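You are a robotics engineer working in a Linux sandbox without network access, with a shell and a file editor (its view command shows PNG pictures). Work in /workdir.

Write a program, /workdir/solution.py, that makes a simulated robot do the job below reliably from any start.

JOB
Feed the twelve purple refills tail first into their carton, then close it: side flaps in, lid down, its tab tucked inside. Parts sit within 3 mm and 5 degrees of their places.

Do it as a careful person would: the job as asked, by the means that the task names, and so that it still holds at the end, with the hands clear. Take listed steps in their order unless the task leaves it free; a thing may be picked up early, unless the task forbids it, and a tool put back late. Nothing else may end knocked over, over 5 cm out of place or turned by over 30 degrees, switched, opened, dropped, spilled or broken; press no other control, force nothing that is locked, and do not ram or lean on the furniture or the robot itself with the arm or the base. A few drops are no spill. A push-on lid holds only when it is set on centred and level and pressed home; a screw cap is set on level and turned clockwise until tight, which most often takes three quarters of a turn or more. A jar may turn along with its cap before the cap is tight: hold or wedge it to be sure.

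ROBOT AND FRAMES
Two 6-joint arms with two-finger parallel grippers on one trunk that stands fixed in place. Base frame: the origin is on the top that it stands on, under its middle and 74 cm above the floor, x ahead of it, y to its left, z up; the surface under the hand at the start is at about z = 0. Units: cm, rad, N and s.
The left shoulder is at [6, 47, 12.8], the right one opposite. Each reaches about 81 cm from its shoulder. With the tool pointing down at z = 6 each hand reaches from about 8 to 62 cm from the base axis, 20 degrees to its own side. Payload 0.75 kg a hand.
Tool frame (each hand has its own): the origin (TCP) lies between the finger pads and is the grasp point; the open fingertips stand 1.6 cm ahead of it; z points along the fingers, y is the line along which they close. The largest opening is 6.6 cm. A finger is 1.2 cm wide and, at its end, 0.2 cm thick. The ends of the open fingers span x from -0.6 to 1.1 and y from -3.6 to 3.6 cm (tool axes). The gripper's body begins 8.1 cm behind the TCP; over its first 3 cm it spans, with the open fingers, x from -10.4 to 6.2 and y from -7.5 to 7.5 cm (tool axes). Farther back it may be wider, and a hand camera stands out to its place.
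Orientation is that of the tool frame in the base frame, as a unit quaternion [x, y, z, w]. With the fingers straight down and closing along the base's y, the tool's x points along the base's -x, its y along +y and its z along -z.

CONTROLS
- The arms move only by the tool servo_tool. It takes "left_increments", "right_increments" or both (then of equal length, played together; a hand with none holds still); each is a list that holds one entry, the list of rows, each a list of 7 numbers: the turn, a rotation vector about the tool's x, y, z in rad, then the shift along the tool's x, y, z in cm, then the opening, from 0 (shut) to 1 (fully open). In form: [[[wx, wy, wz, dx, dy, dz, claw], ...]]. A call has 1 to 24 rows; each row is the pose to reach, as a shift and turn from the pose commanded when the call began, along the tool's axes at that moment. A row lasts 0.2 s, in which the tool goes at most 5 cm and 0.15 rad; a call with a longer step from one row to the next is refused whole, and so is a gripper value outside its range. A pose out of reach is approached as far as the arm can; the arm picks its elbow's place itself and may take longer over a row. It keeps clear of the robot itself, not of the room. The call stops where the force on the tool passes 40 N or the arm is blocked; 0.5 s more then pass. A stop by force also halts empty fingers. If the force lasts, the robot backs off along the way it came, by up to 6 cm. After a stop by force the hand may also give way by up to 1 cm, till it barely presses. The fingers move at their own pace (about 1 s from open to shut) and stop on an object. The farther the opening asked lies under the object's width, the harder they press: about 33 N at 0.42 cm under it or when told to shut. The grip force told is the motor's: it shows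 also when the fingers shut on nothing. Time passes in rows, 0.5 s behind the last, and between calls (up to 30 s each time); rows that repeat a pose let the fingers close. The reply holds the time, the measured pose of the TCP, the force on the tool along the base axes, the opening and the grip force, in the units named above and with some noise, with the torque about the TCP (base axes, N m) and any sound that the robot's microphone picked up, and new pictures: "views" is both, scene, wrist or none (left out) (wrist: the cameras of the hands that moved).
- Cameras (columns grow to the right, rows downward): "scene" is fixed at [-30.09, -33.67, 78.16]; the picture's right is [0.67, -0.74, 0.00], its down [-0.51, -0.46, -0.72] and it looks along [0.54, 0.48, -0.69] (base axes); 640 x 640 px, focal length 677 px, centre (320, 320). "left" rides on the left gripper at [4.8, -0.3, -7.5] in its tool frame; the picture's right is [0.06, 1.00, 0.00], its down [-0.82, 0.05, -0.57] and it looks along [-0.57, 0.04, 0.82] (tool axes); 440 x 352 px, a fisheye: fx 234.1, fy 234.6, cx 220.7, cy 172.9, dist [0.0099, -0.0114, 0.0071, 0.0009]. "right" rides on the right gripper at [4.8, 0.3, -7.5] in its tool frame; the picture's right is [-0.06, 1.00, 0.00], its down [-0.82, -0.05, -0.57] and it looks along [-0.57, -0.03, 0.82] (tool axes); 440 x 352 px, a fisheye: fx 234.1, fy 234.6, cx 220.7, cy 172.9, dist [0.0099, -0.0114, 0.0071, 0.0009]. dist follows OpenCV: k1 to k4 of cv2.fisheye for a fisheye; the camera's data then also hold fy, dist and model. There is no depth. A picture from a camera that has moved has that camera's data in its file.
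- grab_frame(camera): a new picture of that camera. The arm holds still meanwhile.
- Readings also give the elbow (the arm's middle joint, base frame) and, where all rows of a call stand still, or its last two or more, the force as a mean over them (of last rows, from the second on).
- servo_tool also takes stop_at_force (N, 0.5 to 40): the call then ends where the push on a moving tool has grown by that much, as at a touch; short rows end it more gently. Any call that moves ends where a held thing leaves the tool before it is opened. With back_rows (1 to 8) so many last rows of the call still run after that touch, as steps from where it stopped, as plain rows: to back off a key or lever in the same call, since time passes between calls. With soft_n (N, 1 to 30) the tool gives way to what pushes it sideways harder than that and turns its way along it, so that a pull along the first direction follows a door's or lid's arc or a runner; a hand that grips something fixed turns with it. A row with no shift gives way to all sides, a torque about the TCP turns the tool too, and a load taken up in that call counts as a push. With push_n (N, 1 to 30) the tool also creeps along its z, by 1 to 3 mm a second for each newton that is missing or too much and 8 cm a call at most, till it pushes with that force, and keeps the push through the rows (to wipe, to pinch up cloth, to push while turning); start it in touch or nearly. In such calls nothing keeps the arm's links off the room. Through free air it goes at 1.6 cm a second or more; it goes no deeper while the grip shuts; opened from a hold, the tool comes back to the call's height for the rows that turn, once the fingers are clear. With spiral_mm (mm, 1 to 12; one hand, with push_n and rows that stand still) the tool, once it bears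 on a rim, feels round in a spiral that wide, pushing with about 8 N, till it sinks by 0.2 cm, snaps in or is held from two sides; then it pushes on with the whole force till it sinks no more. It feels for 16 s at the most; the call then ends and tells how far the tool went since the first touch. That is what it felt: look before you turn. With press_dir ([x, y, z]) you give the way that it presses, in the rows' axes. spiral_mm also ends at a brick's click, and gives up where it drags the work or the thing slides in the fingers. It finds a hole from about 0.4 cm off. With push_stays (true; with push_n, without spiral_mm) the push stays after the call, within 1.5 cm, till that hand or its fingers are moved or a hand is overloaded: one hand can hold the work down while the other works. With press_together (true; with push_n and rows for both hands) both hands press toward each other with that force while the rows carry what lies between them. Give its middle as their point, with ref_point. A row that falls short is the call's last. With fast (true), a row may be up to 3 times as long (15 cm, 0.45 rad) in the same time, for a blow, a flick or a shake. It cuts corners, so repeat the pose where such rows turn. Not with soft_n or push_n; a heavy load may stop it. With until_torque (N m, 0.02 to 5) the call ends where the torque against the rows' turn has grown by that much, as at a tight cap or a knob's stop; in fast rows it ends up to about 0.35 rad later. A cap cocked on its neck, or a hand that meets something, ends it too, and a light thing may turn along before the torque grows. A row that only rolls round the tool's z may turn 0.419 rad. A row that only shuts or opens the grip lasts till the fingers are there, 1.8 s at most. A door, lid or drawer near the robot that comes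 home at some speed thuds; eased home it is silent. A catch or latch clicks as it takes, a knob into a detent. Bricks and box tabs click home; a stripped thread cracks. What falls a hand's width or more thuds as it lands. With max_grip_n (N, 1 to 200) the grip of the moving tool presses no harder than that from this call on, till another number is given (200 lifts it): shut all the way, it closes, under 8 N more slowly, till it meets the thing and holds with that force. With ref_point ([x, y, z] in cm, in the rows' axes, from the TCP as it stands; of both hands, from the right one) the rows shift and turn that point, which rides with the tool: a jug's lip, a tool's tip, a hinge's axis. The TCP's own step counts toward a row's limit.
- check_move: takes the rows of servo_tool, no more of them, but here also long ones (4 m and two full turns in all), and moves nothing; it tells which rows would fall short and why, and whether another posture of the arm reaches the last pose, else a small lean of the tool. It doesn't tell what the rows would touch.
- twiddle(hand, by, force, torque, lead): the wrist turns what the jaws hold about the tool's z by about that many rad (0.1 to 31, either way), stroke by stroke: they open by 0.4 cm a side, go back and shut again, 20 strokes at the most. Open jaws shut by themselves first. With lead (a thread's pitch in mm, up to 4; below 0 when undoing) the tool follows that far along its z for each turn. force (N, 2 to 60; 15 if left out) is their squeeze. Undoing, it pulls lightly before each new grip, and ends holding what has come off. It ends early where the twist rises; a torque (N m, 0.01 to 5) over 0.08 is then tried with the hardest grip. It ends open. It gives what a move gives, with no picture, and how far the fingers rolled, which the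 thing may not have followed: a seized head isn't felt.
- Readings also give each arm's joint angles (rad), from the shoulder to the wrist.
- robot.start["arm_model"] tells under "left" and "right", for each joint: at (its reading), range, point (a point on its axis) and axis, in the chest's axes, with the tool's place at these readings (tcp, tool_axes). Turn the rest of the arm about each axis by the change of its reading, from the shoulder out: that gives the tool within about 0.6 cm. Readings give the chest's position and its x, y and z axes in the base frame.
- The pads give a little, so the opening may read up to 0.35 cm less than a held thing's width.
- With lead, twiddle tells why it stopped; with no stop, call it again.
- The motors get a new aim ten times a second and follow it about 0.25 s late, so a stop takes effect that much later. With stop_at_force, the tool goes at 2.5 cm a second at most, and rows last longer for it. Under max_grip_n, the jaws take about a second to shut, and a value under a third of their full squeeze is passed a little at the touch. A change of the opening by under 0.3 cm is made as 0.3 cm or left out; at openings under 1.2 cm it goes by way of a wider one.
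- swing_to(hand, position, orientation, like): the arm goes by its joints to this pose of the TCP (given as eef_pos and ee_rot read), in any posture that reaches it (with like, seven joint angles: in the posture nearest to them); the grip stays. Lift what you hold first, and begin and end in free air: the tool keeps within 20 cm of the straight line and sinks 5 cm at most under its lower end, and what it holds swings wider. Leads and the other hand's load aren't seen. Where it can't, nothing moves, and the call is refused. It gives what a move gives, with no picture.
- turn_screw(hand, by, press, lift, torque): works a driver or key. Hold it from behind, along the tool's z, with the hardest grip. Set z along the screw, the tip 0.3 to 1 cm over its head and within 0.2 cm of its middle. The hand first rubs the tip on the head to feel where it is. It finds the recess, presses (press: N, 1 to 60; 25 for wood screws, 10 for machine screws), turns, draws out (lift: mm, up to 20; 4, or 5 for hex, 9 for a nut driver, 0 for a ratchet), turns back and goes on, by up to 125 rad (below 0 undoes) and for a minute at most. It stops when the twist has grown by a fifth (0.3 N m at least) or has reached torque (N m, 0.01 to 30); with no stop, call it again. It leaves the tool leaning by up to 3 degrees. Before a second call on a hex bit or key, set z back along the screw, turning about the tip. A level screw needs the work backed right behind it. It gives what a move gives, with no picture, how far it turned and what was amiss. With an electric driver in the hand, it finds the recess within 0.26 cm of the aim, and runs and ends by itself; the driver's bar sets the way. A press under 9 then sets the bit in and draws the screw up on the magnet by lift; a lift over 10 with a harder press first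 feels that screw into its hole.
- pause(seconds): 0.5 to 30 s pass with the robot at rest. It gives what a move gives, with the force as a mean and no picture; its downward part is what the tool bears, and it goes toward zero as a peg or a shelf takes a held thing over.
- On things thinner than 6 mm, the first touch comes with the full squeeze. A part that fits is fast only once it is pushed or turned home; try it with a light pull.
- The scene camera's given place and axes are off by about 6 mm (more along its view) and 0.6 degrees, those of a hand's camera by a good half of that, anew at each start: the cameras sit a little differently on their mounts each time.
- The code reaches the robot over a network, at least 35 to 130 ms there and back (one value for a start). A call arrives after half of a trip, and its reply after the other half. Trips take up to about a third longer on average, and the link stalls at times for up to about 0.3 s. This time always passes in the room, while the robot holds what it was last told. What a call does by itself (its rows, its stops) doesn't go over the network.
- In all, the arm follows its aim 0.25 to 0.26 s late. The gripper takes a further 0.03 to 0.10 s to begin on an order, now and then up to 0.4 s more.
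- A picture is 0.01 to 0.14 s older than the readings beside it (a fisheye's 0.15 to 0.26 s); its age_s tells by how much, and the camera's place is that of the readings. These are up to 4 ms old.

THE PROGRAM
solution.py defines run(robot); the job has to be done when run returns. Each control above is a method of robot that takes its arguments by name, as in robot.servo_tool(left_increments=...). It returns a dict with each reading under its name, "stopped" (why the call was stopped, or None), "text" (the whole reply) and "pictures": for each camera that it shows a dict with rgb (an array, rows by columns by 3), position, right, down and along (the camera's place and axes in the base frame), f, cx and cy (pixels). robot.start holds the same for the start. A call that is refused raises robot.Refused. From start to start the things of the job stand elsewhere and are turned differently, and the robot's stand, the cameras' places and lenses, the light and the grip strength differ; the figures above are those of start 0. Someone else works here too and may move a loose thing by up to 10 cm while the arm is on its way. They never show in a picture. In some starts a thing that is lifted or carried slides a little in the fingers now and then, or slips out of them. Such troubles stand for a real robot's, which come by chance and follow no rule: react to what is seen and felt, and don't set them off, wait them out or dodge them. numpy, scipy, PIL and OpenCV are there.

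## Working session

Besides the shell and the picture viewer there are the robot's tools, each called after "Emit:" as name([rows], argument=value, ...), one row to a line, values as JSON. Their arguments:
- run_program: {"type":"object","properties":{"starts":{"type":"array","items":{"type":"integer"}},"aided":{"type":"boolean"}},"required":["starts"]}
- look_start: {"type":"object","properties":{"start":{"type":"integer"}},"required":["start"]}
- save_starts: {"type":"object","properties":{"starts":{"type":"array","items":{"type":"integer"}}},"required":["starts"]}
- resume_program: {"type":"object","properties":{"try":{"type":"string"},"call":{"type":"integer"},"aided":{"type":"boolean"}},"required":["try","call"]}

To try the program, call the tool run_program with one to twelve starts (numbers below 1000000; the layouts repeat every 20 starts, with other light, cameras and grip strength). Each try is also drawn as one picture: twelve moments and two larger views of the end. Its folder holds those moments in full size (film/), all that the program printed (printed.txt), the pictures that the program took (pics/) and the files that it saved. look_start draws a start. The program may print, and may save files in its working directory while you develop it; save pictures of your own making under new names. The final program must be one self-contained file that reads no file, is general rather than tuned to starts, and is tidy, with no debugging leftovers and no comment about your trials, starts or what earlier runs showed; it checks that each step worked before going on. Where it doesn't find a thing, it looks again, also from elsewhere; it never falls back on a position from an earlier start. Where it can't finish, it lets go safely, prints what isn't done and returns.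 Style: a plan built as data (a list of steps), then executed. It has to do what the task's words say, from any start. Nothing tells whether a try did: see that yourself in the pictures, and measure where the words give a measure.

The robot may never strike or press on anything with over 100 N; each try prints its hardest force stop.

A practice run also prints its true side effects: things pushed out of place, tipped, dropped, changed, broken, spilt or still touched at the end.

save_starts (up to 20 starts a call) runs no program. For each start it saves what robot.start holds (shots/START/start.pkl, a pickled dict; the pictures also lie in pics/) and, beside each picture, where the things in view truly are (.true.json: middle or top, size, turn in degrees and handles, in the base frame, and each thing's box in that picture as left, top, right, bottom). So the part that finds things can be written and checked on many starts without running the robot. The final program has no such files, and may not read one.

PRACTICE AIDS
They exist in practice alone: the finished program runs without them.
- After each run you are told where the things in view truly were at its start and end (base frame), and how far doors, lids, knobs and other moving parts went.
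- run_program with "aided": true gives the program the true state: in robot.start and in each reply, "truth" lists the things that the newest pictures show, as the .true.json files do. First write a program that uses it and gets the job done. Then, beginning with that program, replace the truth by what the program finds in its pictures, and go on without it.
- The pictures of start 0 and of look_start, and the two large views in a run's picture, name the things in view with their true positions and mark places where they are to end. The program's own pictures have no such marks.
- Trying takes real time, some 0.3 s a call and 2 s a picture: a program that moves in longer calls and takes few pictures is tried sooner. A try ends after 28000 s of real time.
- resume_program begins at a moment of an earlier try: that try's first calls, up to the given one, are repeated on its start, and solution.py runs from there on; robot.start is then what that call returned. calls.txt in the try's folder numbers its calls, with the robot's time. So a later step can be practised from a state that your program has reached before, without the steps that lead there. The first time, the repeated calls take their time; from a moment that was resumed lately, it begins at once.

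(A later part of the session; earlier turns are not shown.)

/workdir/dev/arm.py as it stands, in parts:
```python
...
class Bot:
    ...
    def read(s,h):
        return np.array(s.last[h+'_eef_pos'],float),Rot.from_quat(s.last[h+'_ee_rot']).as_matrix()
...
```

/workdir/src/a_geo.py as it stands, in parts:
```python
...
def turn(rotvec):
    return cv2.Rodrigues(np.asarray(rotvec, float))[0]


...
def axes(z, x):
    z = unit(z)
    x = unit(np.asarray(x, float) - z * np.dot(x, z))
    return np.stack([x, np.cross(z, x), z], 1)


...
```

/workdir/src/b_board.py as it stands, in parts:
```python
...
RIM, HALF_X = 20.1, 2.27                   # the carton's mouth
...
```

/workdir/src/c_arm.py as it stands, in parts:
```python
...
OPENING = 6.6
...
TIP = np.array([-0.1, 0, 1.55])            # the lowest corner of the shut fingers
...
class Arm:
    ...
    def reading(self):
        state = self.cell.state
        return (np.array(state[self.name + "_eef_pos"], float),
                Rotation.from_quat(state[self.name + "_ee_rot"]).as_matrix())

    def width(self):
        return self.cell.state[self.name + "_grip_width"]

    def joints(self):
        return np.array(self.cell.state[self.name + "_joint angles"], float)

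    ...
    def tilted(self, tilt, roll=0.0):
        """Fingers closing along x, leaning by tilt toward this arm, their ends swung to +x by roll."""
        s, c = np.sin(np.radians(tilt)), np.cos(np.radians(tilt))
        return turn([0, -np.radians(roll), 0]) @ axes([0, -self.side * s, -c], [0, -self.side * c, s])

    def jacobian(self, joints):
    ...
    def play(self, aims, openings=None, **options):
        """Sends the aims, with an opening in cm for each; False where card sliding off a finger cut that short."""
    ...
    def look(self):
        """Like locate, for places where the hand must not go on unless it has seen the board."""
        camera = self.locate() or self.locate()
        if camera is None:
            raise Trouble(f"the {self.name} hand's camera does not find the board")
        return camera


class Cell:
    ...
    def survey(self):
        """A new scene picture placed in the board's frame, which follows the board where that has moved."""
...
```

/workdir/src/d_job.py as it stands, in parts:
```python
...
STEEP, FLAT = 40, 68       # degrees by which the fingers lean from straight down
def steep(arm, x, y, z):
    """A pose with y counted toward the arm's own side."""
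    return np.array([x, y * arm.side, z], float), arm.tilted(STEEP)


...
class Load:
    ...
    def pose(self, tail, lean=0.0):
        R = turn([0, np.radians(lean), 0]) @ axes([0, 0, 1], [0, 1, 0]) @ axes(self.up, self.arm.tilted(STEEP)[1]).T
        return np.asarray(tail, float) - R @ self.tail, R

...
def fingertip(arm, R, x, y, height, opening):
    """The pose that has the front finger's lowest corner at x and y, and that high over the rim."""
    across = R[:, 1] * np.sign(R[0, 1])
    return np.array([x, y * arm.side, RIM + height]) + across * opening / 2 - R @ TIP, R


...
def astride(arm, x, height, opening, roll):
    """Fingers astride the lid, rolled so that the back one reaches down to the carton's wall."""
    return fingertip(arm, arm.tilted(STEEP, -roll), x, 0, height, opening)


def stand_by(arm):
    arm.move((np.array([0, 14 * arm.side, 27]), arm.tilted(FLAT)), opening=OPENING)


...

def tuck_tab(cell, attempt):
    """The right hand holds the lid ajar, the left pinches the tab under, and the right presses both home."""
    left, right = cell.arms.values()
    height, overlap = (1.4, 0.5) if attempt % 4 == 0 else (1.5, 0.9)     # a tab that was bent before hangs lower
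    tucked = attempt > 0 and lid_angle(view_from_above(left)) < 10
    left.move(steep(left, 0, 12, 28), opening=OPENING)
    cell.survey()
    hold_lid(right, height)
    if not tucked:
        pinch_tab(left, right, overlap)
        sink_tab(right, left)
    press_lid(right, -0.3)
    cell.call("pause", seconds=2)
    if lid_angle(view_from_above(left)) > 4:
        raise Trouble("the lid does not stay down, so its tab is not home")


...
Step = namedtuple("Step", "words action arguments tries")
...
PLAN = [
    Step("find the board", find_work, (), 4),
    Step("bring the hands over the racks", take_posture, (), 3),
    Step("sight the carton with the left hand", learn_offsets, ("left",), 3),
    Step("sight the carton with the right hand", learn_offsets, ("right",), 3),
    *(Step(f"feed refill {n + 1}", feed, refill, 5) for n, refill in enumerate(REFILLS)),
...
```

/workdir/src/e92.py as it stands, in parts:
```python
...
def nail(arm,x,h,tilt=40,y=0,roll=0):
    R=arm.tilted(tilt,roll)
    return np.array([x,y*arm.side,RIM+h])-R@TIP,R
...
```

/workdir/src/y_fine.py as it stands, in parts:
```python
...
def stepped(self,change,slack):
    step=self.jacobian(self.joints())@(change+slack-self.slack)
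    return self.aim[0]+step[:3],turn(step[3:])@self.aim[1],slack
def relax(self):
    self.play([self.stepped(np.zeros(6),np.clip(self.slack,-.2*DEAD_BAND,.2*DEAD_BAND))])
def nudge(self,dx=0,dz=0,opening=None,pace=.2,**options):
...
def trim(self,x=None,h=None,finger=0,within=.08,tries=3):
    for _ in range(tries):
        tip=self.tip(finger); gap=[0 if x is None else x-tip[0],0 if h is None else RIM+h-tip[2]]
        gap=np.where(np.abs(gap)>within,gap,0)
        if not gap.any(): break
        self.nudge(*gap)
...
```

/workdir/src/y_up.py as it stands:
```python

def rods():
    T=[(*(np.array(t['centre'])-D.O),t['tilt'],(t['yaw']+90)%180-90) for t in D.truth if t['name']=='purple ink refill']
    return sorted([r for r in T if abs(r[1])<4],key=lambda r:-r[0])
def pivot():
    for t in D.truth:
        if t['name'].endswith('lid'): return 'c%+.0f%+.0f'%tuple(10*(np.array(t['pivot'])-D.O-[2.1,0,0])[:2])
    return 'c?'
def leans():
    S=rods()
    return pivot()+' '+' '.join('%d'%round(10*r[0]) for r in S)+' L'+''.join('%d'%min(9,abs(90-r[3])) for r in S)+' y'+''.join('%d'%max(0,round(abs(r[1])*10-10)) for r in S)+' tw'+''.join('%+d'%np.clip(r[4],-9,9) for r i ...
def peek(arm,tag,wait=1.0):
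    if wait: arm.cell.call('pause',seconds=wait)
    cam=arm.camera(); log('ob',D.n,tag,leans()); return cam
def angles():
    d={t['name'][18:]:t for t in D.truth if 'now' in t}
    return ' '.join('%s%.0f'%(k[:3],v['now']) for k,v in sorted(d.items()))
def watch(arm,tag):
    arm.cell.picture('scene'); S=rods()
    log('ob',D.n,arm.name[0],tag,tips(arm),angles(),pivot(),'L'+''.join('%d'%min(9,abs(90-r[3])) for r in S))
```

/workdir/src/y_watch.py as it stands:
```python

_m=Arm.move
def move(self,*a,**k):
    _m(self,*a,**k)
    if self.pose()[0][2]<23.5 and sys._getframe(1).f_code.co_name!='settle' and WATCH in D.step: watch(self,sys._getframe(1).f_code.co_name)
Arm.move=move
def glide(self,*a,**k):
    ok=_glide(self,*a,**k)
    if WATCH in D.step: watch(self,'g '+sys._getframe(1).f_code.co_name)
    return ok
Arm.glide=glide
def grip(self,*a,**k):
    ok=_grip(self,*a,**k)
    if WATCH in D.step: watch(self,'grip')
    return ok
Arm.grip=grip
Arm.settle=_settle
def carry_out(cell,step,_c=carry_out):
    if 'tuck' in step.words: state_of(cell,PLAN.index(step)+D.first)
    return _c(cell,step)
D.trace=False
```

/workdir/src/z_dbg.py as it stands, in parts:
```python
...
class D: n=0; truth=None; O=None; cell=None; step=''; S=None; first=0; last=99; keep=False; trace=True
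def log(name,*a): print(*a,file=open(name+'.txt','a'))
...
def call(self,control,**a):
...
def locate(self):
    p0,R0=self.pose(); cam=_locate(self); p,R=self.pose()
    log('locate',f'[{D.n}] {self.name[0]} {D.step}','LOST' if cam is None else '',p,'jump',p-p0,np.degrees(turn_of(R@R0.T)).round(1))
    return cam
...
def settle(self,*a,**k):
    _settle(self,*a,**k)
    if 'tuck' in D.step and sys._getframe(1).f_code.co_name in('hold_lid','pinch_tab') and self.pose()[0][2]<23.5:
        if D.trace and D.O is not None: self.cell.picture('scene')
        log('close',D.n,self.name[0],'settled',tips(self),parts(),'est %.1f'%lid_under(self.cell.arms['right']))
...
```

```bash
cd /workdir && cat > src/e93.py <<'E'
WATCH='nothing'
def flat(arm, x, y, height, opening=0.0, twist=10, tilt=FLAT):
    return fingertip(arm, arm.tilted(tilt) @ turn([0, 0, np.radians(twist) * arm.side]), x, y, height, opening)
def pad(arm,reach,line):
    R=flat(arm,0,0,0,0,90-line,74)[1]; line=np.radians(line)
    point=np.array([.3,-np.sign(R[0,1])*1.15,-.65])
    return np.array([2.1+reach*np.sin(line),2.2*arm.side,RIM+.1+reach*np.cos(line)])-R@point,R
def crease_tab(cell,attempt):
    arm=cell.arms['right']
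    arm.move(steep(arm,0,8,28),opening=5); arm.locate()
    arm.move(pad(arm,7.5,29),opening=0); arm.locate(); arm.move(pad(arm,6.2,29),speed=1); arm.settle(pad(arm,6.2,29),.2); watch(arm,'over')
    for reach,line in ((5.3,28),(4.9,24),(4.5,20),(4.1,18),(3.9,18)):
        arm.move(pad(arm,reach,line),speed=.2); watch(arm,'pad %.1f'%reach)
    arm.move(pad(arm,5,18),pad(arm,7,18),speed=.4); watch(arm,'off')
    cell.call('pause',seconds=10); watch(arm,'later')
def fold_flap(cell, attempt, hand, x, opening, twist, low):
    arm = cell.arms[hand]
    stand_by(arm)
    cell.survey()
    arm.look()
    arm.move(flat(arm, -3, 6, 2, OPENING, twist,64))
    arm.locate()
    outside, under, bent, down = (flat(arm, x, y, height, opening, twist,64)
                                  for y, height in ((5.2, 0.9), (3.6, 0.9), (2.2, 1.5), (0.9, 1.0)))
    arm.move(outside, opening=opening)
    arm.locate()
    arm.settle(outside)
    arm.move(under, bent, speed=0.5)
    arm.move(down, speed=0.5); arm.relax()
    arm.locate(); watch(arm,'down %.2f'%arm.tip(-1)[1])
    for h in low: arm.trim(None,h,-1,tries=2); arm.relax(); watch(arm,'trim')
def lid_under(arm):
    x,_,z=arm.tip(1); x,z=2.08-x,z-RIM-.1
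    return np.degrees(np.arctan2(z,x)-np.arcsin(min(1,.2/np.hypot(x,z))))
def lower_lid(cell, attempt):
    left, right = cell.arms.values()
    for x, h, opening, twist in ((-0.5, .8, 4.2, 24), (-0.5, .7, 3.0, 32), (-0.5, .55, 2.3, 38), (-0.5, .5, 1.9, 40), (-0.5, .5, 1.5, 40)):
        left.glide(flat(left, x, .9, h, opening, twist,64), opening); watch(left,'draw %.0f'%lid_under(left))
    left.relax()
    p,R=right.pose(); right.move((p+[0,-1.5,.5],R),(p+[0,-4.5,1],R),speed=.4); watch(right,'out')
    right.move(flat(right, -1, 6, 3.8),flat(right, -0.4, 1.6, 3.8),speed=1,opening=0); right.relax(); right.locate(); watch(right,'over')
    right.glide(flat(right,-.5,1.4,2.3)); watch(right,'on')
    p,R=left.pose(); left.move((p+[0,1.5,.4],R),(p+[0,4.5,.8],R),speed=.4); watch(left,'off')
    right.glide(flat(right,-.8,1.3,1.4)); watch(right,'on %.0f'%lid_under(right))
    left.move(steep(left, -3, 7, 25))
PLAN[17:]=[Step('crease',crease_tab,(),1),Step("fold in the right flap", fold_flap, ("right", 0, 5.5, 65, (.7,.5)), 1),
    Step("fold in the left flap", fold_flap, ("left", -0.5, OPENING, 20, (.7,)), 1),
    Step("bring the lid down", lower_lid, (), 1),Step('tuck',lambda c,a:None,(),1)]
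E
./mk.sh a_geo.py b_board.py c_arm.py d_job.py z_dbg.py y_up.py y_watch.py y_fine.py s_state.py e93.py; python3 -c "import solution"
```

```text
(no output)
```

Emit:
resume_program(try="128_start1021", call=437, aided=true)

```text
start 1021: the program ran to its end; ended at 667 s after 89 calls; force stops 0; side effects: dozen lid is still touched; picture: runs/139_start1021/film.png
truly, at the start (base frame, cm): purple ink refill middle [14.8, 14.0, 10.3], turned 180.0 degrees; purple ink refill middle [22.8, 14.0, 10.3], turned 180.0 degrees; purple ink refill middle [14.8, 18.5, 10.3], turned 180.0 degrees; purple ink refill middle [22.8, 18.5, 10.3], turned 180.0 degrees; purple ink refill middle [14.8, 23.0, 10.3], turned 180.0 degrees; purple ink refill middle [22.8, 23.0, 10.3], turned 180.0 degrees; purple ink refill middle [14.8, -13.0, 10.3], turned 180.0 degrees; purple ink refill middle [22.8, -13.0, 10.3], turned 180.0 degrees; purple ink refill middle [14.8, -17.5, 10.3], turned 180.0 degrees; purple ink refill middle [22.8, -17.5, 10.3], turned 180.0 degrees; purple ink refill middle [14.8, -22.0, 10.3], turned 180.0 degrees; purple ink refill middle [22.8, -22.0, 10.3], turned 180.0 degrees; purple ink carton tuck tab middle [23.4, 0.5, 24.1], turned to 12.0 degrees (shut 100.0, open 0.0); purple ink carton lid middle [22.0, 0.5, 21.7], turned to 122.0 degrees (shut 0.0, open 150.0); purple ink carton left flap middle [19.0, 3.6, 21.1], turned to 112.0 degrees (shut 0.0, open 140.0); purple ink carton right flap middle [19.0, -2.7, 21.0], turned to 118.0 degrees (shut 0.0, open 140.0)
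truly, at the end (base frame, cm): purple ink refill middle [17.5, -0.8, 10.6], turned -3.0 degrees; purple ink refill middle [17.0, -0.8, 10.6], turned -178.0 degrees; purple ink refill middle [18.6, -0.8, 10.5], turned -2.0 degrees; purple ink refill middle [18.0, -0.8, 10.5], turned -2.0 degrees; purple ink refill middle [19.7, -0.8, 10.5], turned 1.0 degrees; purple ink refill middle [19.1, -0.8, 10.5], turned -2.0 degrees; purple ink refill middle [18.4, 1.7, 10.5], turned -2.0 degrees; purple ink refill middle [17.9, 1.7, 10.6], turned -4.0 degrees; purple ink carton tuck tab middle [16.9, 0.4, 22.5], turned to 10.9 degrees (shut 100.0, open 0.0); purple ink carton right flap middle [19.1, -1.2, 20.3], turned to 6.3 degrees (shut 0.0, open 140.0); purple ink carton lid middle [19.4, 0.4, 21.2], turned to 27.9 degrees (shut 0.0, open 150.0); purple ink carton left flap middle [19.1, 2.1, 20.3], turned to 6.3 degrees (shut 0.0, open 140.0); purple ink refill carton middle [18.8, 0.4, 10.7], turned -90.0 degrees; refill packing board middle [18.7, 0.5, 3.5], turned -90.0 degrees; refill carton leaflet middle [42.3, -3.3, 13.3], turned -80.0 degrees
truly, parts that move: purple ink carton tuck tab turns from 100 (shut) to 0 (open) degrees: 12 at the start, -0 to 14.4 on the way, 10.9 at the end; purple ink carton lid turns from 0 (shut) to 150 (open) degrees: 122 at the start, 24.6 to 131.5 on the way, 27.9 at the end; purple ink carton left flap turns from 0 (shut) to 140 (open) degrees: 112 at the start, 5.6 to 112.7 on the way, 6.3 at the end; purple ink carton right flap turns from 0 (shut) to 140 (open) degrees: 118 at the start, 5.4 to 118.1 on the way, 6.3 at the end
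[520] STOP bring the lid down stopped in row 8 (left hand): the held thing left the tool; the comman
Done: twelve refills are in the carton, and it is closed.
lef 6.7 lid 29.2 rig 6.7 tuc 11 [ 2.2 -0.1]
```

```bash
cd /workdir && cut -c1-130 runs/139_start1021/ob.txt
```

```text
444 r over T[6.   0.09 5.83] lef113 lid125 rig118 tuc12 c-1+1 L000000000000
446 r pad 5.3 T[5.53 0.13 5.06] lef113 lid125 rig118 tuc12 c-1+1 L000000000000
448 r pad 4.9 T[4.92 0.18 4.63] lef113 lid132 rig118 tuc14 c-1+1 L544444332211
450 r pad 4.5 T[4.44 0.2  4.69] lef113 lid132 rig118 tuc14 c-1+1 L544444332211
452 r pad 4.1 T[4.06 0.19 4.35] lef113 lid132 rig118 tuc14 c-1+1 L544444332211
454 r pad 3.9 T[3.85 0.16 4.17] lef113 lid132 rig118 tuc14 c-1+1 L544444332211
456 r off T[4.91 0.25 6.75] lef113 lid132 rig118 tuc14 c-1+1 L544444332211
458 r later T[5.01 0.23 7.13] lef113 lid132 rig118 tuc14 c-1+1 L544444332211
473 r down -0.82 F[-0.04  1.1 ] B[2.3  5.57] w5.49 0N lef113 lid131 rig26 tuc14 c-1+1 L555444332211
477 r trim F[-0.04  0.77] B[2.32 5.22] w5.49 0N lef113 lid131 rig17 tuc14 c-1+1 L555444332211
481 r trim F[-0.17  0.51] B[2.21 4.94] w5.49 0N lef113 lid131 rig9 tuc14 c-1+1 L555444332211
496 l down 0.85 F[-0.54  0.99] B[5.67 2.97] w6.60 0N lef28 lid126 rig11 tuc13 c-1-4 L555544332211
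500 l trim F[-0.45  0.56] B[5.77 2.53] w6.60 0N lef12 lid126 rig12 tuc13 c-1-3 L555544332211
502 l draw 115 F[-0.45  0.98] B[3.41 2.51] w4.22 0N lef22 lid100 rig10 tuc14 c-1+1 L555544332211
504 l draw 104 F[0.24 0.86] B[2.83 2.32] w3.04 2N lef18 lid89 rig11 tuc-0 c-1+1 L555544332211
506 l draw 96 F[0.59 0.93] B[2.51 2.28] w2.42 3N lef18 lid86 rig12 tuc-0 c-3+2 L666554443321
508 l draw 90 F[0.65 0.76] B[2.26 1.96] w2.08 5N lef10 lid86 rig13 tuc-0 c-5+3 L777666554432
510 l draw 74 F[0.37 0.94] B[1.76 1.98] w1.80 8N lef12 lid85 rig14 tuc-0 c-9+4 L888877665544
513 r out F[-0.21  1.67] B[2.13 6.11] w5.49 0N lef6 lid64 rig27 tuc6 c-20+1 L999999998877
517 r over T[-0.11 -1.68  3.43] lef6 lid25 rig6 tuc-0 c-9-1 L220123
519 r on T[-0.63 -1.34  2.72] lef6 lid25 rig6 tuc-0 c-9-1 L220123
523 l off F[-2.52  2.2 ] B[-1.46  3.04] w1.43 0N lef9 lid38 rig9 tuc12 c-1-1 L65433221
525 r on 33 T[-0.41 -1.29  1.96] lef7 lid29 rig7 tuc11 c+1-1 L54332210
```

```bash
cd /workdir && python3 - <<'E'
s=open('src/e93.py').read()
a=s.index('def pad('); b=s.index('def fold_flap')
s=s[:a]+'''def crease_tab(cell,attempt):
    left,right=cell.arms.values()
    for arm in (left,right): arm.move(steep(arm,0,10,28),opening=5); arm.locate()
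    anvil=flat(left,3.5,1.85,2.55,0,56)
    left.move(flat(left,2.5,3.5,5,0,56),opening=0); left.locate()
    left.move(flat(left,2.7,1.85,3,0,56),anvil,speed=.7); left.settle(anvil); watch(left,'anvil')
    behind=flat(right,6.2,1.5,4.2,0,-35)
    right.move(flat(right,6.2,4,6,0,-35),opening=0); right.locate(); right.move(behind,speed=1); right.settle(behind); watch(right,'behind')
    for x in (5,4.4,3.8,3.2):
        right.move(flat(right,x,1.5,4.25,0,-35),speed=.2); watch(right,'sweep')
    right.move(flat(right,3.2,1.5,5.5,0,-35),flat(right,2,7,6.5,0,-10),speed=1); watch(right,'off')
    left.move(flat(left,3,4.5,3.4,0,56),speed=.7); stand_by(left)
    cell.call('pause',seconds=10); watch(left,'later')
'''+s[b:]
s=s.replace('("right", 0, 5.5, 65, (.7,.5))','("right", 0, 6.6, 65, (.45,))')
open('src/e93.py','w').write(s)
E
./mk.sh a_geo.py b_board.py c_arm.py d_job.py z_dbg.py y_up.py y_watch.py y_fine.py s_state.py e93.py; python3 -c "import solution"
```

```text
(no output)
```

Emit:
resume_program(try="128_start1021", call=437, aided=true)

```text
start 1021: the program ran to its end; ended at 673 s after 93 calls; force stops 0; side effects: dozen tuck is still touched; picture: runs/140_start1021/film.png
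truly, at the start (base frame, cm): purple ink refill middle [14.8, 14.0, 10.3], turned 180.0 degrees; purple ink refill middle [22.8, 14.0, 10.3], turned 180.0 degrees; purple ink refill middle [14.8, 18.5, 10.3], turned 180.0 degrees; purple ink refill middle [22.8, 18.5, 10.3], turned 180.0 degrees; purple ink refill middle [14.8, 23.0, 10.3], turned 180.0 degrees; purple ink refill middle [22.8, 23.0, 10.3], turned 180.0 degrees; purple ink refill middle [14.8, -13.0, 10.3], turned 180.0 degrees; purple ink refill middle [22.8, -13.0, 10.3], turned 180.0 degrees; purple ink refill middle [14.8, -17.5, 10.3], turned 180.0 degrees; purple ink refill middle [22.8, -17.5, 10.3], turned 180.0 degrees; purple ink refill middle [14.8, -22.0, 10.3], turned 180.0 degrees; purple ink refill middle [22.8, -22.0, 10.3], turned 180.0 degrees; purple ink carton tuck tab middle [23.4, 0.5, 24.1], turned to 12.0 degrees (shut 100.0, open 0.0); purple ink carton lid middle [22.0, 0.5, 21.7], turned to 122.0 degrees (shut 0.0, open 150.0); purple ink carton left flap middle [19.0, 3.6, 21.1], turned to 112.0 degrees (shut 0.0, open 140.0); purple ink carton right flap middle [19.0, -2.7, 21.0], turned to 118.0 degrees (shut 0.0, open 140.0)
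truly, at the end (base frame, cm): purple ink refill middle [18.7, -0.7, 10.6], turned -180.0 degrees; purple ink refill middle [18.1, -0.7, 10.6], turned 179.0 degrees; purple ink refill middle [19.7, -0.7, 10.5], turned 179.0 degrees; purple ink refill middle [19.2, -0.8, 10.6], turned 179.0 degrees; purple ink refill middle [20.3, -0.7, 10.5], turned 177.0 degrees; purple ink refill middle [17.9, 1.6, 10.6], turned 178.0 degrees; purple ink carton right flap middle [19.4, -1.1, 20.3], turned to 4.6 degrees (shut 0.0, open 140.0); purple ink carton tuck tab middle [16.9, 0.5, 21.7], turned to 31.2 degrees (shut 100.0, open 0.0); purple ink carton lid middle [19.6, 0.5, 21.0], turned to 19.3 degrees (shut 0.0, open 150.0); purple ink carton left flap middle [19.4, 2.2, 20.3], turned to 4.6 degrees (shut 0.0, open 140.0); purple ink refill carton middle [19.0, 0.5, 10.8], turned -90.0 degrees; refill packing board middle [18.8, 0.5, 3.5], turned -90.0 degrees; refill carton leaflet middle [42.3, -3.3, 13.3], turned -80.0 degrees
truly, parts that move: purple ink carton tuck tab turns from 100 (shut) to 0 (open) degrees: 12 at the start, 12 to 76.1 on the way, 31.2 at the end; purple ink carton lid turns from 0 (shut) to 150 (open) degrees: 122 at the start, 19.3 to 129.6 on the way, 19.3 at the end; purple ink carton left flap turns from 0 (shut) to 140 (open) degrees: 112 at the start, 3.5 to 112.7 on the way, 4.6 at the end; purple ink carton right flap turns from 0 (shut) to 140 (open) degrees: 118 at the start, 3.7 to 118.1 on the way, 4.6 at the end
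Done: twelve refills are in the carton, and it is closed.
lef 4.8 lid 20.4 rig 4.8 tuc 31.3 [2.5 0. ]
```

```bash
cd /workdir && cut -c1-130 runs/140_start1021/ob.txt
```

```text
448 l anvil T[3.29 1.87 2.63] lef113 lid125 rig118 tuc12 c-1+1 L000000000000
455 r behind T[ 6.04 -1.44  4.55] lef113 lid125 rig118 tuc12 c-1+1 L00000000000
457 r sweep T[ 5.19 -1.61  3.99] lef113 lid130 rig118 tuc54 c-1+0 L00000000000
459 r sweep T[ 4.53 -1.48  4.36] lef113 lid120 rig118 tuc51 c-1+0 L00000000000
461 r sweep T[ 3.86 -1.48  4.25] lef113 lid116 rig118 tuc70 c-0-1 L00000000000
463 r sweep T[ 3.36 -1.61  4.4 ] lef113 lid115 rig118 tuc76 c-0-1 L00000000000
465 r off T[ 1.4  -6.85  6.62] lef113 lid115 rig118 tuc39 c-1+0 L00000000000
469 l later F[-3.33  6.52] B[3.27 6.54] w6.60 0N lef113 lid115 rig118 tuc39 c-1+0 L00000000000
484 r down -0.83 F[-0.07  0.91] B[2.72 6.28] w6.60 0N lef113 lid115 rig19 tuc38 c-0+0 L000000000000
488 r trim F[0.11 0.41] B[2.92 5.73] w6.60 0N lef113 lid115 rig4 tuc38 c-0+0 L000000000000
502 l down 0.84 F[-0.47  1.03] B[5.74 3.03] w6.60 0N lef29 lid114 rig8 tuc38 c-1-3 L00000000000
506 l trim F[-0.47  0.7 ] B[5.75 2.69] w6.60 0N lef16 lid114 rig8 tuc38 c-1-2 L00000000000
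508 l draw 117 F[-0.41  0.73] B[3.4  2.22] w4.15 0N lef16 lid100 rig8 tuc37 c-1+0 L00000000000
510 l draw 82 F[-0.5   0.75] B[1.99 2.16] w2.94 0N lef17 lid74 rig9 tuc37 c-1+0 L00000000000
512 l draw 61 F[-0.57  0.66] B[1.29 1.97] w2.36 0N lef14 lid59 rig9 tuc37 c-1+0 L000000000000
514 l draw 50 F[-0.45  0.35] B[1.13 1.53] w2.05 0N lef4 lid51 rig9 tuc37 c-1+0 L00000000000
516 l draw 33 F[-0.59  0.49] B[0.52 1.34] w1.46 0N lef9 lid37 rig9 tuc37 c-2+0 L00000000000
519 r out F[-0.11  1.76] B[2.67 7.1 ] w6.60 0N lef9 lid38 rig9 tuc37 c-2+0 L00000000000
523 r over T[-0.19 -1.77  3.49] lef8 lid36 rig8 tuc37 c-1+0 L0000000
525 r on T[-0.75 -1.3   2.56] lef8 lid35 rig8 tuc37 c-1+0 L0000000
527 l off F[-0.76  1.48] B[0.34 2.34] w1.46 0N lef9 lid38 rig9 tuc34 c-1+0 L0000000
529 r on 23 T[-0.5  -1.29  1.39] lef5 lid20 rig5 tuc31 c+4+0 L334567
```

```bash
cd /workdir && python3 - <<'E'
s=open('src/e93.py').read()
s=s.replace("""    for x in (5,4.4,3.8,3.2):
        right.move(flat(right,x,1.5,4.25,0,-35),speed=.2); watch(right,'sweep')
""","""    right.move(flat(right,3.6,1.5,4.25,0,-35),speed=.25); watch(right,'sweep')
    right.move(flat(right,3.05,1.5,3.95,0,-35),speed=.15); watch(right,'sweep')
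""").replace("flat(left,3.5,1.85,2.55,0,56)","flat(left,3.65,1.85,2.55,0,56)").replace("    cell.call('pause',seconds=10); watch(left,'later')\n","")
a=s.index("    right.move(flat(right, -1, 6, 3.8)"); b=s.index('PLAN[17:]')
s=s[:a]+'''    right.move(flat(right, -1, 6, 4.2),flat(right, 0.7, 1.4, 3.9),speed=1,opening=0); right.locate(); watch(right,'over')
    right.move(flat(right,.2,1.4,3.3),speed=.3); watch(right,'lead')
    arc(right,38,3.35); watch(right,'on')
    p,R=left.pose(); left.move((p+[0,1.5,.3],R),(p+[0,4.5,.6],R),speed=.4); watch(left,'off')
    arc(right,21,3.35); right.relax(); watch(right,'on %.0f'%lid_under(right))
    left.move(steep(left, -3, 7, 25))
def edge(arm,dx,dz):
    J=arm.jacobian(arm.joints())[:,:2]
    motion=arm.cell.axes.T@(J[:3]+np.cross(J[3:].T,arm.reading()[1]@TIP).T)
    change=np.r_[np.linalg.solve(motion[[0,2]],[dx,dz]),0,0,0,0]
    before=arm.tip(); arm.play([arm.stepped(change*t,arm.slack) for t in (.5,1)])
    log('nudge',D.n,arm.name[0],'%.2f %.2f'%(dx,dz),arm.tip()-before,arm.tip()-[0,0,RIM])
def arc(arm,angle,radius,stalls=2,step=4):
    for _ in range(20):
        x,_,z=arm.tip()-[2.08,0,RIM+.1]; gap=lid_under(arm)-angle
        if gap<.7 or stalls==0: break
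        a=np.arctan2(z,-x)-np.radians(min(step,gap)); dz=radius*np.sin(a)-z
        edge(arm,np.clip(-radius*np.cos(a)-x,-.25,0),min(dz,0))
        if arm.tip()[2]-RIM-.1-z>.3*dz: stalls-=1
def tuck_tab(cell,attempt):
    left,right=cell.arms.values()
    above = astride(left, -3.1, 3.8, OPENING, 13)
    left.move((above[0] + [0, 4, 0.6], above[1]),opening=OPENING); left.locate()
    left.move(above); left.locate(); left.settle(above)
    beside=astride(left,-3.05,.7,OPENING,13)
    left.move(beside,speed=.6); left.locate(); left.settle(beside,.1); left.relax(); watch(left,'beside')
    for w in (5.7,5.1,4.8,4.5):
        left.grip(w,2,max_grip_n=3); watch(left,'pinch')
    arc(right,12,3.35,3); watch(right,'sunk %.0f'%lid_under(right))
    left.grip(4.8,2); left.grip(5.4,2); watch(left,'loose')
    left.nudge(dz=2.5,pace=.5); left.move(steep(left,0,4,26),opening=OPENING,max_grip_n=200); watch(left,'away')
    for a in (6,3,1,-1):
        arc(right,a,3.35,2,2.5); watch(right,'press %.0f'%lid_under(right))
    right.nudge(dz=1.5,pace=.3); watch(right,'up'); stand_by(right); cell.call('pause',seconds=3); watch(right,'end')
'''+s[b:].replace("lambda c,a:None","tuck_tab")
open('src/e93.py','w').write(s)
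E
./mk.sh a_geo.py b_board.py c_arm.py d_job.py z_dbg.py y_up.py y_watch.py y_fine.py s_state.py e93.py; python3 -c "import solution"
```

```text
(no output)
```

Emit:
resume_program(try="128_start1021", call=437, aided=true)

```text
start 1021: the program ran to its end; ended at 709 s after 146 calls; force stops 0; side effects: none; picture: runs/141_start1021/film.png
truly, at the start (base frame, cm): purple ink refill middle [14.8, 14.0, 10.3], turned 180.0 degrees; purple ink refill middle [22.8, 14.0, 10.3], turned 180.0 degrees; purple ink refill middle [14.8, 18.5, 10.3], turned 180.0 degrees; purple ink refill middle [22.8, 18.5, 10.3], turned 180.0 degrees; purple ink refill middle [14.8, 23.0, 10.3], turned 180.0 degrees; purple ink refill middle [22.8, 23.0, 10.3], turned 180.0 degrees; purple ink refill middle [14.8, -13.0, 10.3], turned 180.0 degrees; purple ink refill middle [22.8, -13.0, 10.3], turned 180.0 degrees; purple ink refill middle [14.8, -17.5, 10.3], turned 180.0 degrees; purple ink refill middle [22.8, -17.5, 10.3], turned 180.0 degrees; purple ink refill middle [14.8, -22.0, 10.3], turned 180.0 degrees; purple ink refill middle [22.8, -22.0, 10.3], turned 180.0 degrees; purple ink carton tuck tab middle [23.4, 0.5, 24.1], turned to 12.0 degrees (shut 100.0, open 0.0); purple ink carton lid middle [22.0, 0.5, 21.7], turned to 122.0 degrees (shut 0.0, open 150.0); purple ink carton left flap middle [19.0, 3.6, 21.1], turned to 112.0 degrees (shut 0.0, open 140.0); purple ink carton right flap middle [19.0, -2.7, 21.0], turned to 118.0 degrees (shut 0.0, open 140.0)
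truly, at the end (base frame, cm): purple ink refill middle [18.6, -0.7, 10.5], turned -180.0 degrees; purple ink refill middle [18.0, -0.6, 10.5], turned -179.0 degrees; purple ink refill middle [17.8, 1.7, 10.5], turned 176.0 degrees; purple ink carton tuck tab middle [17.7, 0.6, 23.3], turned to 57.6 degrees (shut 100.0, open 0.0); purple ink carton lid middle [19.7, 0.6, 21.7], turned to 49.8 degrees (shut 0.0, open 150.0); purple ink carton left flap middle [18.9, 2.3, 20.4], turned to 13.6 degrees (shut 0.0, open 140.0); purple ink carton right flap middle [18.9, -1.1, 20.4], turned to 13.6 degrees (shut 0.0, open 140.0); purple ink refill carton middle [18.8, 0.6, 10.7], turned -90.0 degrees; refill packing board middle [18.8, 0.5, 3.5], turned -90.0 degrees; refill carton leaflet middle [42.3, -3.3, 13.3], turned -80.0 degrees
truly, parts that move: purple ink carton tuck tab turns from 100 (shut) to 0 (open) degrees: 12 at the start, 12 to 100 on the way, 57.6 at the end; purple ink carton lid turns from 0 (shut) to 150 (open) degrees: 122 at the start, 14.7 to 125.4 on the way, 49.8 at the end; purple ink carton left flap turns from 0 (shut) to 140 (open) degrees: 112 at the start, 3.7 to 112.7 on the way, 13.6 at the end; purple ink carton right flap turns from 0 (shut) to 140 (open) degrees: 118 at the start, 2.6 to 118.1 on the way, 13.6 at the end
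Done: twelve refills are in the carton, and it is closed.
lef 13.6 lid 49.8 rig 13.6 tuc 57.6 [2.  0.1]
```

```bash
cd /workdir && cut -c1-130 runs/141_start1021/ob.txt; cat runs/141_start1021/nudge.txt; cut -c1-160 runs/141_start1021/extra.txt | tail -5
```

```text
448 l anvil T[3.79 1.95 2.38] lef113 lid125 rig118 tuc12 c-1+1 L000000000000
453 r behind T[ 6.21 -1.48  4.11] lef113 lid125 rig118 tuc12 c-1+1 L000000000000
455 r sweep T[ 3.63 -1.4   4.45] lef113 lid124 rig118 tuc29 c-1+0 L000000000000
457 r sweep T[ 2.96 -1.51  4.19] lef113 lid124 rig118 tuc28 c-1+0 L000000000000
459 r off T[ 1.84 -7.02  6.69] lef113 lid124 rig118 tuc28 c-1+0 L000000000000
476 r down -0.80 F[-0.05  1.06] B[2.76 6.44] w6.60 0N lef113 lid124 rig23 tuc28 c-1+0 L000000000000
479 r trim F[-0.04  0.35] B[2.79 5.66] w6.60 0N lef113 lid124 rig3 tuc27 c-1+0 L000000000000
493 l down 0.83 F[-0.49  0.92] B[5.73 2.93] w6.60 0N lef26 lid123 rig9 tuc27 c-1-4 L00000000000
496 l trim F[-0.55  0.72] B[5.66 2.71] w6.60 0N lef18 lid123 rig9 tuc27 c-1-3 L00000000000
498 l draw 116 F[-0.34  0.93] B[3.45 2.48] w4.15 0N lef22 lid101 rig8 tuc27 c-1+0 L00000000000
500 l draw 85 F[-0.41  0.79] B[2.1  2.17] w2.94 0N lef18 lid76 rig8 tuc27 c-1+0 L00000000000
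502 l draw 60 F[-0.56  0.53] B[1.3  1.84] w2.36 0N lef10 lid58 rig8 tuc26 c-1+0 L00000000000
504 l draw 48 F[-0.65  0.47] B[0.91 1.67] w2.05 0N lef7 lid49 rig9 tuc26 c-1+0 L00000000000
506 l draw 31 F[-0.78  0.54] B[0.34 1.38] w1.46 0N lef8 lid34 rig8 tuc19 c-2+1 L0000000000
509 r out F[-0.16  1.72] B[2.61 7.08] w6.60 0N lef6 lid33 rig8 tuc20 c-1+0 L0000000000
512 r over T[ 0.82 -1.64  3.59] lef6 lid33 rig8 tuc21 c-1+0 L000000
514 r lead T[ 0.32 -1.25  3.57] lef6 lid33 rig8 tuc21 c-1+0 L000000
520 r on T[-0.51 -0.81  2.34] lef7 lid33 rig8 tuc21 c-1+0 L000000
522 l off F[-0.56  1.32] B[0.55 2.16] w1.46 0N lef8 lid34 rig8 tuc27 c-1+0 L000000
529 r on 17 T[-1.02 -0.57  1.28] lef5 lid19 rig5 tuc25 c-0+0 L12355
544 l beside F[-3.21  0.86] B[ 3.21 -0.66] w6.60 0N lid21 rig5 tuc31 c-0+0 L
546 l pinch F[-2.81  0.77] B[ 2.78 -0.51] w5.74 3N lid18 rig4 tuc27 c+4+0 L
548 l pinch F[-2.79  0.76] B[ 2.76 -0.52] w5.70 3N lid18 rig4 tuc29 c+4+0 L
550 l pinch F[-2.79  0.76] B[ 2.76 -0.52] w5.70 3N lid19 rig4 tuc30 c+4+1 L
552 l pinch F[-2.79  0.76] B[ 2.76 -0.52] w5.70 3N lid19 rig4 tuc31 c+4+1 L
560 r sunk 13 T[-1.17 -0.24  1.03] lef4 lid16 rig4 tuc88 c-2+1 L
563 l loose F[-2.55  1.28] B[2.66 0.06] w5.36 0N lid15 rig4 tuc88 c-2+1 L
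566 l away F[-3.11  4.95] B[3.46 4.97] w6.57 0N lef4 lid15 rig4 tuc87 c-2+1 L
569 r press 12 T[-1.22 -0.15  0.98] lef4 lid15 rig4 tuc87 c-3+0 L
572 r press 11 T[-1.24 -0.06  0.96] lef4 lid15 rig4 tuc87 c-3+1 L
575 r press 11 T[-1.23  0.04  0.95] lef4 lid15 rig4 tuc87 c-3+1 L
578 r press 11 T[-1.15  0.15  0.91] lef4 lid15 rig4 tuc87 c-2+1 L
580 r up T[-1.28 -0.05  1.04] lef4 lid16 rig4 tuc87 c-3+1 L
583 r end F[-3.69  6.35] B[2.91 6.4 ] w6.60 0N lef14 lid50 rig14 tuc58 c-1+1 L456
477 r 0.00 -0.61 [-0.01  0.09 -0.71]
494 l 0.00 -0.22 [-0.03 -0.04 -0.15]
515 r 0.00 -0.60 [ 0.02  0.12 -0.64] [ 0.33 -1.14  2.93]
516 r -0.21 -0.11 [-0.16  0.1  -0.16] [ 0.17 -1.03  2.77]
517 r -0.22 -0.09 [-0.28  0.01 -0.29] [-0.11 -1.03  2.48]
518 r -0.24 -0.08 [-0.19  0.15  0.01] [-0.3  -0.88  2.49]
519 r -0.13 -0.18 [-0.21  0.07 -0.15] [-0.51 -0.81  2.34]
523 r -0.09 -0.23 [-0.1   0.09 -0.11] [-0.64 -0.72  2.18]
524 r -0.08 -0.24 [-0.03 -0.04 -0.46] [-0.66 -0.76  1.72]
525 r -0.25 -0.12 [-0.25  0.16  0.01] [-0.92 -0.6   1.73]
526 r -0.05 -0.24 [-0.05  0.07 -0.13] [-0.97 -0.53  1.6 ]
527 r 0.00 -0.12 [-0.03 -0.01 -0.24] [-1.   -0.54  1.36]
554 r -0.08 -0.22 [-0.01  0.07  0.07] [-0.99 -0.46  1.57]
555 r -0.05 -0.24 [0.06 0.06 0.16] [-0.93 -0.4   1.73]
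556 r -0.04 -0.24 [ 0.07  0.04 -0.31] [-0.86 -0.36  1.42]
557 r -0.21 -0.16 [-0.07 -0.01 -0.17] [-0.93 -0.37  1.24]
558 r -0.20 -0.17 [-0.2   0.12 -0.14] [-1.13 -0.25  1.11]
559 r -0.02 -0.12 [-0.04  0.01 -0.07] [-1.17 -0.24  1.03]
564 l 0.00 2.50 [-0.23  0.29  2.49]
567 r 0.00 -0.16 [-0.01  0.02 -0.04] [-1.21 -0.2   0.97]
568 r 0.00 -0.16 [-0.01  0.05  0.01] [-1.22 -0.15  0.98]
570 r 0.00 -0.16 [-0.04 -0.   -0.01] [-1.27 -0.15  0.97]
571 r 0.00 -0.17 [ 0.03  0.1  -0.02] [-1.24 -0.06  0.96]
573 r 0.00 -0.16 [-0.    0.01 -0.01] [-1.24 -0.05  0.94]
574 r 0.00 -0.16 [0.02 0.09 0.  ] [-1.23  0.04  0.95]
576 r 0.00 -0.16 [ 0.05  0.06 -0.01] [-1.17  0.09  0.94]
577 r -0.02 -0.14 [ 0.03  0.06 -0.03] [-1.15  0.15  0.91]
579 r 0.00 1.50 [-0.14 -0.2   0.14]
553 tuck ['stopped in row 2 (left hand): the held thing left the tool; the commanded pose is now the measured one']
```

```bash
cd /workdir && grep -E "fold in the right" runs/141_start1021/locate.txt | cut -c1-150; python3 - <<'E'
s=open('src/e93.py').read()
a=s.index("    behind=flat(right,6.2"); b=s.index("    left.move(flat(left,3,4.5")
s=s[:a]+'''    right.move(nail(right,6,7),opening=0); right.locate(); right.move(nail(right,6,4.05),speed=1); right.settle(nail(right,6,4.05)); watch(right,'behind')
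    right.move(nail(right,4.1,4.05),speed=.25); watch(right,'sweep')
    right.move(nail(right,3.8,3.9),speed=.15); watch(right,'sweep')
    right.move(nail(right,3.6,6),steep(right,1,7,28),speed=1); watch(right,'off')
'''+s[b:]
s=s.replace("def crease_tab","""def nail(arm,x,h,tilt=40):
    R=arm.tilted(tilt)
    return np.array([x,0,RIM+h])-R@TIP,R
def crease_tab""").replace("(-0.5, .5, 1.9, 40), (-0.5, .5, 1.5, 40)","(-0.5, .5, 1.7, 40)").replace("flat(left,3.65,1.85,2.55,0,56)","flat(left,3.6,1.85,2.5,0,56)")
a=s.index("    right.move(flat(right, -1, 6, 4.2)"); b=s.index('def tuck_tab')
s=s[:a]+'''    R=flat(right,0,0,0,0,67,82)[1]; front=-np.sign(R[0,1])
    pose=np.array([-1.0,-2.62,RIM+1.5])-R@[1.07,front*(1.9+.7),.6],R
    right.move((pose[0]+[0,-4,1],R),opening=4); right.locate()
    right.move((pose[0]+[0,0,.8],R),speed=1,opening=0); right.move(pose,speed=.5); right.locate(); right.settle(pose,.15); right.relax(); watch(right,'over')
    press(right,36); 
    p,R=left.pose(); left.move((p+[0,1.5,.3],R),(p+[0,4.5,.6],R),speed=.4); watch(left,'off')
    for a in (30,25,21): press(right,a)
    left.move(steep(left, -3, 7, 25))
def lid_under(arm,width=None):
    p,R=arm.pose(); width=arm.width() if width is None else width; angles=[]
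    for across,flare,taper in ((.86,.207,.41),(-.1,-.325,.25)):
        tip=p+R@[across,-np.sign(R[0,1])*(width/2+.3),1.6]; along=R@[flare,-np.sign(R[0,1])*taper,-1]
        x,_,z=tip+along*(2.62*arm.side-tip[1])/along[1]-[2.08,0,RIM+.1]
        angles.append(np.degrees(np.arctan2(z,-x)-np.arcsin(min(1,.15/np.hypot(x,z)))))
    return min(angles)
def press(arm,angle):
    goal=next((w for w in np.arange(1.3,6.6,.05) if lid_under(arm,w)<angle),6.6)
    start=max(arm.opening,1.0); steps=max(1,int((goal-start)/.32)); ws=np.linspace(start,goal,steps+1)[1:].tolist()
    arm.play([(*arm.aim,arm.slack)]*len(ws),ws); watch(arm,'press %d est %.1f'%(angle,lid_under(arm)))
'''+s[b:]
s=s.replace("arc(right,12,3.35,3); watch(right,'sunk %.0f'%lid_under(right))","press(right,16); press(right,11)")
s=s.replace("""    for a in (6,3,1,-1):
        arc(right,a,3.35,2,2.5); watch(right,'press %.0f'%lid_under(right))
    right.nudge(dz=1.5,pace=.3); watch(right,'up')""","""    for a in (7,3,-1,-5): press(right,a)
    right.grip(3); watch(right,'up')""")
open('src/e93.py','w').write(s)
E
./mk.sh a_geo.py b_board.py c_arm.py d_job.py z_dbg.py y_up.py y_watch.py y_fine.py s_state.py e93.py; python3 -c "import solution"
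```

```text
[464] r fold in the right flap  [ -0.33 -13.55  27.28] jump [-0.35  0.39  0.08] [ 0.7 -0.2  1.3]
[466] r fold in the right flap  [-2.05 -5.85 25.08] jump [-0.44  0.34  0.08] [ 0.5 -0.2  1.2]
[468] r fold in the right flap  [ 1.33 -5.24 24.45] jump [ 0.1  -0.03 -0.  ] [-0.1  0.2  0.1]
[475] r fold in the right flap  [ 1.26 -0.88 24.57] jump [-0.02  0.06  0.01] [ 0.2  0.1 -0. ]
```

Emit:
resume_program(try="128_start1021", call=437, aided=true)

```text
start 1021: the program ran to its end; ended at 693 s after 136 calls; force stops 0; side effects: none; picture: runs/142_start1021/film.png
truly, at the start (base frame, cm): purple ink refill middle [14.8, 14.0, 10.3], turned 180.0 degrees; purple ink refill middle [22.8, 14.0, 10.3], turned 180.0 degrees; purple ink refill middle [14.8, 18.5, 10.3], turned 180.0 degrees; purple ink refill middle [22.8, 18.5, 10.3], turned 180.0 degrees; purple ink refill middle [14.8, 23.0, 10.3], turned 180.0 degrees; purple ink refill middle [22.8, 23.0, 10.3], turned 180.0 degrees; purple ink refill middle [14.8, -13.0, 10.3], turned 180.0 degrees; purple ink refill middle [22.8, -13.0, 10.3], turned 180.0 degrees; purple ink refill middle [14.8, -17.5, 10.3], turned 180.0 degrees; purple ink refill middle [22.8, -17.5, 10.3], turned 180.0 degrees; purple ink refill middle [14.8, -22.0, 10.3], turned 180.0 degrees; purple ink refill middle [22.8, -22.0, 10.3], turned 180.0 degrees; purple ink carton tuck tab middle [23.4, 0.5, 24.1], turned to 12.0 degrees (shut 100.0, open 0.0); purple ink carton lid middle [22.0, 0.5, 21.7], turned to 122.0 degrees (shut 0.0, open 150.0); purple ink carton left flap middle [19.0, 3.6, 21.1], turned to 112.0 degrees (shut 0.0, open 140.0); purple ink carton right flap middle [19.0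, -2.7, 21.0], turned to 118.0 degrees (shut 0.0, open 140.0)
truly, at the end (base frame, cm): purple ink refill middle [18.5, -0.7, 10.5], turned 179.0 degrees; purple ink refill middle [18.0, -0.7, 10.5], turned 179.0 degrees; purple ink refill middle [17.8, 1.7, 10.5], turned 178.0 degrees; purple ink carton tuck tab middle [17.6, 0.6, 23.3], turned to 56.2 degrees (shut 100.0, open 0.0); purple ink carton lid middle [19.7, 0.5, 21.7], turned to 48.9 degrees (shut 0.0, open 150.0); purple ink carton left flap middle [19.0, 2.2, 20.4], turned to 13.2 degrees (shut 0.0, open 140.0); purple ink carton right flap middle [18.9, -1.1, 20.4], turned to 13.2 degrees (shut 0.0, open 140.0); purple ink refill carton middle [18.8, 0.5, 10.7], turned -91.0 degrees; refill packing board middle [18.8, 0.5, 3.5], turned -90.0 degrees; refill carton leaflet middle [42.3, -3.3, 13.3], turned -80.0 degrees
truly, parts that move: purple ink carton tuck tab turns from 100 (shut) to 0 (open) degrees: 12 at the start, 12 to 100 on the way, 56.2 at the end; purple ink carton lid turns from 0 (shut) to 150 (open) degrees: 122 at the start, 6.7 to 125.4 on the way, 48.9 at the end; purple ink carton left flap turns from 0 (shut) to 140 (open) degrees: 112 at the start, 2.4 to 112.7 on the way, 13.2 at the end; purple ink carton right flap turns from 0 (shut) to 140 (open) degrees: 118 at the start, 2.4 to 118.1 on the way, 13.2 at the end
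Done: twelve refills are in the carton, and it is closed.
lef 13.2 lid 48.9 rig 13.2 tuc 56.2 [2. 0.]
```

```bash
cd /workdir && cut -c1-130 runs/142_start1021/ob.txt; grep "lid down" runs/142_start1021/locate.txt | cut -c1-150; cut -c1-160 runs/142_start1021/extra.txt | tail -5
```

```text
448 l anvil T[3.59 1.95 2.43] lef113 lid125 rig118 tuc12 c-1+1 L000000000000
455 r behind T[ 6.06 -0.1   3.98] lef113 lid125 rig118 tuc12 c-1+1 L000000000000
457 r sweep T[4.31 0.1  4.39] lef113 lid124 rig118 tuc50 c-1+1 L000444333211
459 r sweep T[ 3.83 -0.04  3.94] lef113 lid119 rig118 tuc85 c-1+1 L000444333211
461 r off T[ 0.66 -6.01  7.03] lef113 lid119 rig118 tuc45 c-1+1 L000444333211
478 r down -0.83 F[-0.08  1.02] B[2.74 6.4 ] w6.60 0N lef113 lid119 rig25 tuc44 c-1+1 L000444332211
481 r trim F[-0.21  0.42] B[2.63 5.72] w6.60 0N lef113 lid118 rig6 tuc44 c-1+1 L000444332211
495 l down 0.76 F[-0.48  1.02] B[5.73 3.05] w6.60 0N lef28 lid118 rig12 tuc43 c-1-4 L000444332211
499 l trim F[-0.56  0.69] B[5.66 2.66] w6.60 0N lef16 lid118 rig13 tuc43 c-1-4 L000444332211
501 l draw 12 F[-0.32  0.83] B[3.48 2.33] w4.15 0N lef20 lid101 rig12 tuc42 c-1-2 L000444333211
503 l draw 8 F[-0.51  0.72] B[1.97 2.13] w2.94 0N lef15 lid73 rig11 tuc42 c-1-2 L000444333211
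505 l draw 4 F[-0.55  0.52] B[1.3  1.84] w2.36 0N lef8 lid57 rig13 tuc41 c-1+0 L000444332211
507 l draw 3 F[-0.51  0.48] B[0.85 1.49] w1.77 0N lef7 lid46 rig12 tuc41 c-1+1 L00444433211
510 r out F[-0.23  1.76] B[2.58 7.09] w6.60 0N lef6 lid44 rig11 tuc41 c-1+0 L00544332211
518 r over T[ 1.2  -1.43  3.23] lef6 lid45 rig11 tuc41 c-2+0 L0544433211
520 r press 36 est 36.8 F[0.8  2.37] B[1.64 4.29] w2.11 0N lef6 lid44 rig11 tuc41 c-1+0 L0544332211
522 l off F[-0.71  1.28] B[0.65 2.3 ] w1.77 0N lef11 lid44 rig11 tuc41 c-2+1 L0544433211
524 r press 30 est 28.7 F[0.59 1.88] B[1.77 4.62] w3.01 0N lef8 lid36 rig8 tuc41 c-1+1 L0544332211
526 r press 25 est 26.5 F[0.49 1.8 ] B[1.89 4.98] w3.50 0N lef8 lid35 rig8 tuc41 c-1+1 L0544433211
528 r press 21 est 20.7 F[0.38 1.47] B[2.03 5.29] w4.19 0N lef7 lid29 rig7 tuc41 c-1+1 L0544332211
542 l beside F[-2.85  0.65] B[ 3.59 -0.8 ] w6.60 0N lef7 lid30 rig7 tuc61 c-1+0 L5432211
544 l pinch F[-2.51  0.5 ] B[ 3.05 -0.76] w5.70 0N lef7 lid30 rig7 tuc80 c-1+0 L5432211
546 l pinch F[-2.32  0.5 ] B[ 2.67 -0.63] w5.12 0N lef7 lid30 rig7 tuc90 c-1+0 L54332211
548 l pinch F[-2.   0.4] B[ 2.59 -0.64] w4.71 0N lef7 lid29 rig7 tuc100 c-0+0 L44332210
550 l pinch F[-1.93  0.41] B[ 2.46 -0.59] w4.50 2N lef6 lid28 rig6 tuc100 c-0+0 L1234456
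552 r press 16 est 13.8 F[0.24 1.15] B[2.14 5.49] w4.77 0N lef5 lid23 rig5 tuc100 c-0+0 L1234455
554 r press 11 est 12.2 F[0.26 1.09] B[2.29 5.71] w5.08 0N lef5 lid22 rig5 tuc100 c-0+0 L1234455
557 l loose F[-2.3   0.52] B[ 2.93 -0.64] w5.36 0N lef5 lid23 rig5 tuc85 c-1+0 L1234455
560 l away F[-3.18  5.21] B[3.39 5.24] w6.57 0N lef5 lid23 rig5 tuc57 c-1+0 L1234455
562 r press 7 est 4.1 F[0.03 0.83] B[2.17 5.81] w5.46 0N lef4 lid15 rig4 tuc57 c-1+0 L1234455
564 r press 3 est 3.8 F[0.02 0.82] B[2.16 5.8 ] w5.46 0N lef4 lid15 rig4 tuc57 c-1+0 L1234455
566 r press -1 est -0.6 F[-0.04  0.66] B[2.24 6.01] w5.86 0N lef3 lid11 rig3 tuc57 c-1+0 L1234455
568 r press -5 est -4.7 F[-0.11  0.5 ] B[2.34 6.21] w6.26 0N lef2 lid7 rig2 tuc57 c-1+0 L1234455
570 r up F[0.54 2.02] B[1.72 4.73] w2.98 0N lef9 lid38 rig9 tuc56 c-1+0 L1234455
573 r end F[-3.38  6.53] B[3.19 6.53] w6.57 0N lef13 lid49 rig13 tuc56 c-1+0 L1234456
[512] r bring the lid down  [ 1.01 -6.84 24.75] jump [-0.07  0.15  0.12] [0.7 0.2 0.5]
[515] r bring the lid down  [ 0.85 -2.67 23.71] jump [-0.03  0.12 -0.01] [0.1 0.1 0. ]cut: runs/142_start1021/extra.txt: No such file or directory
```

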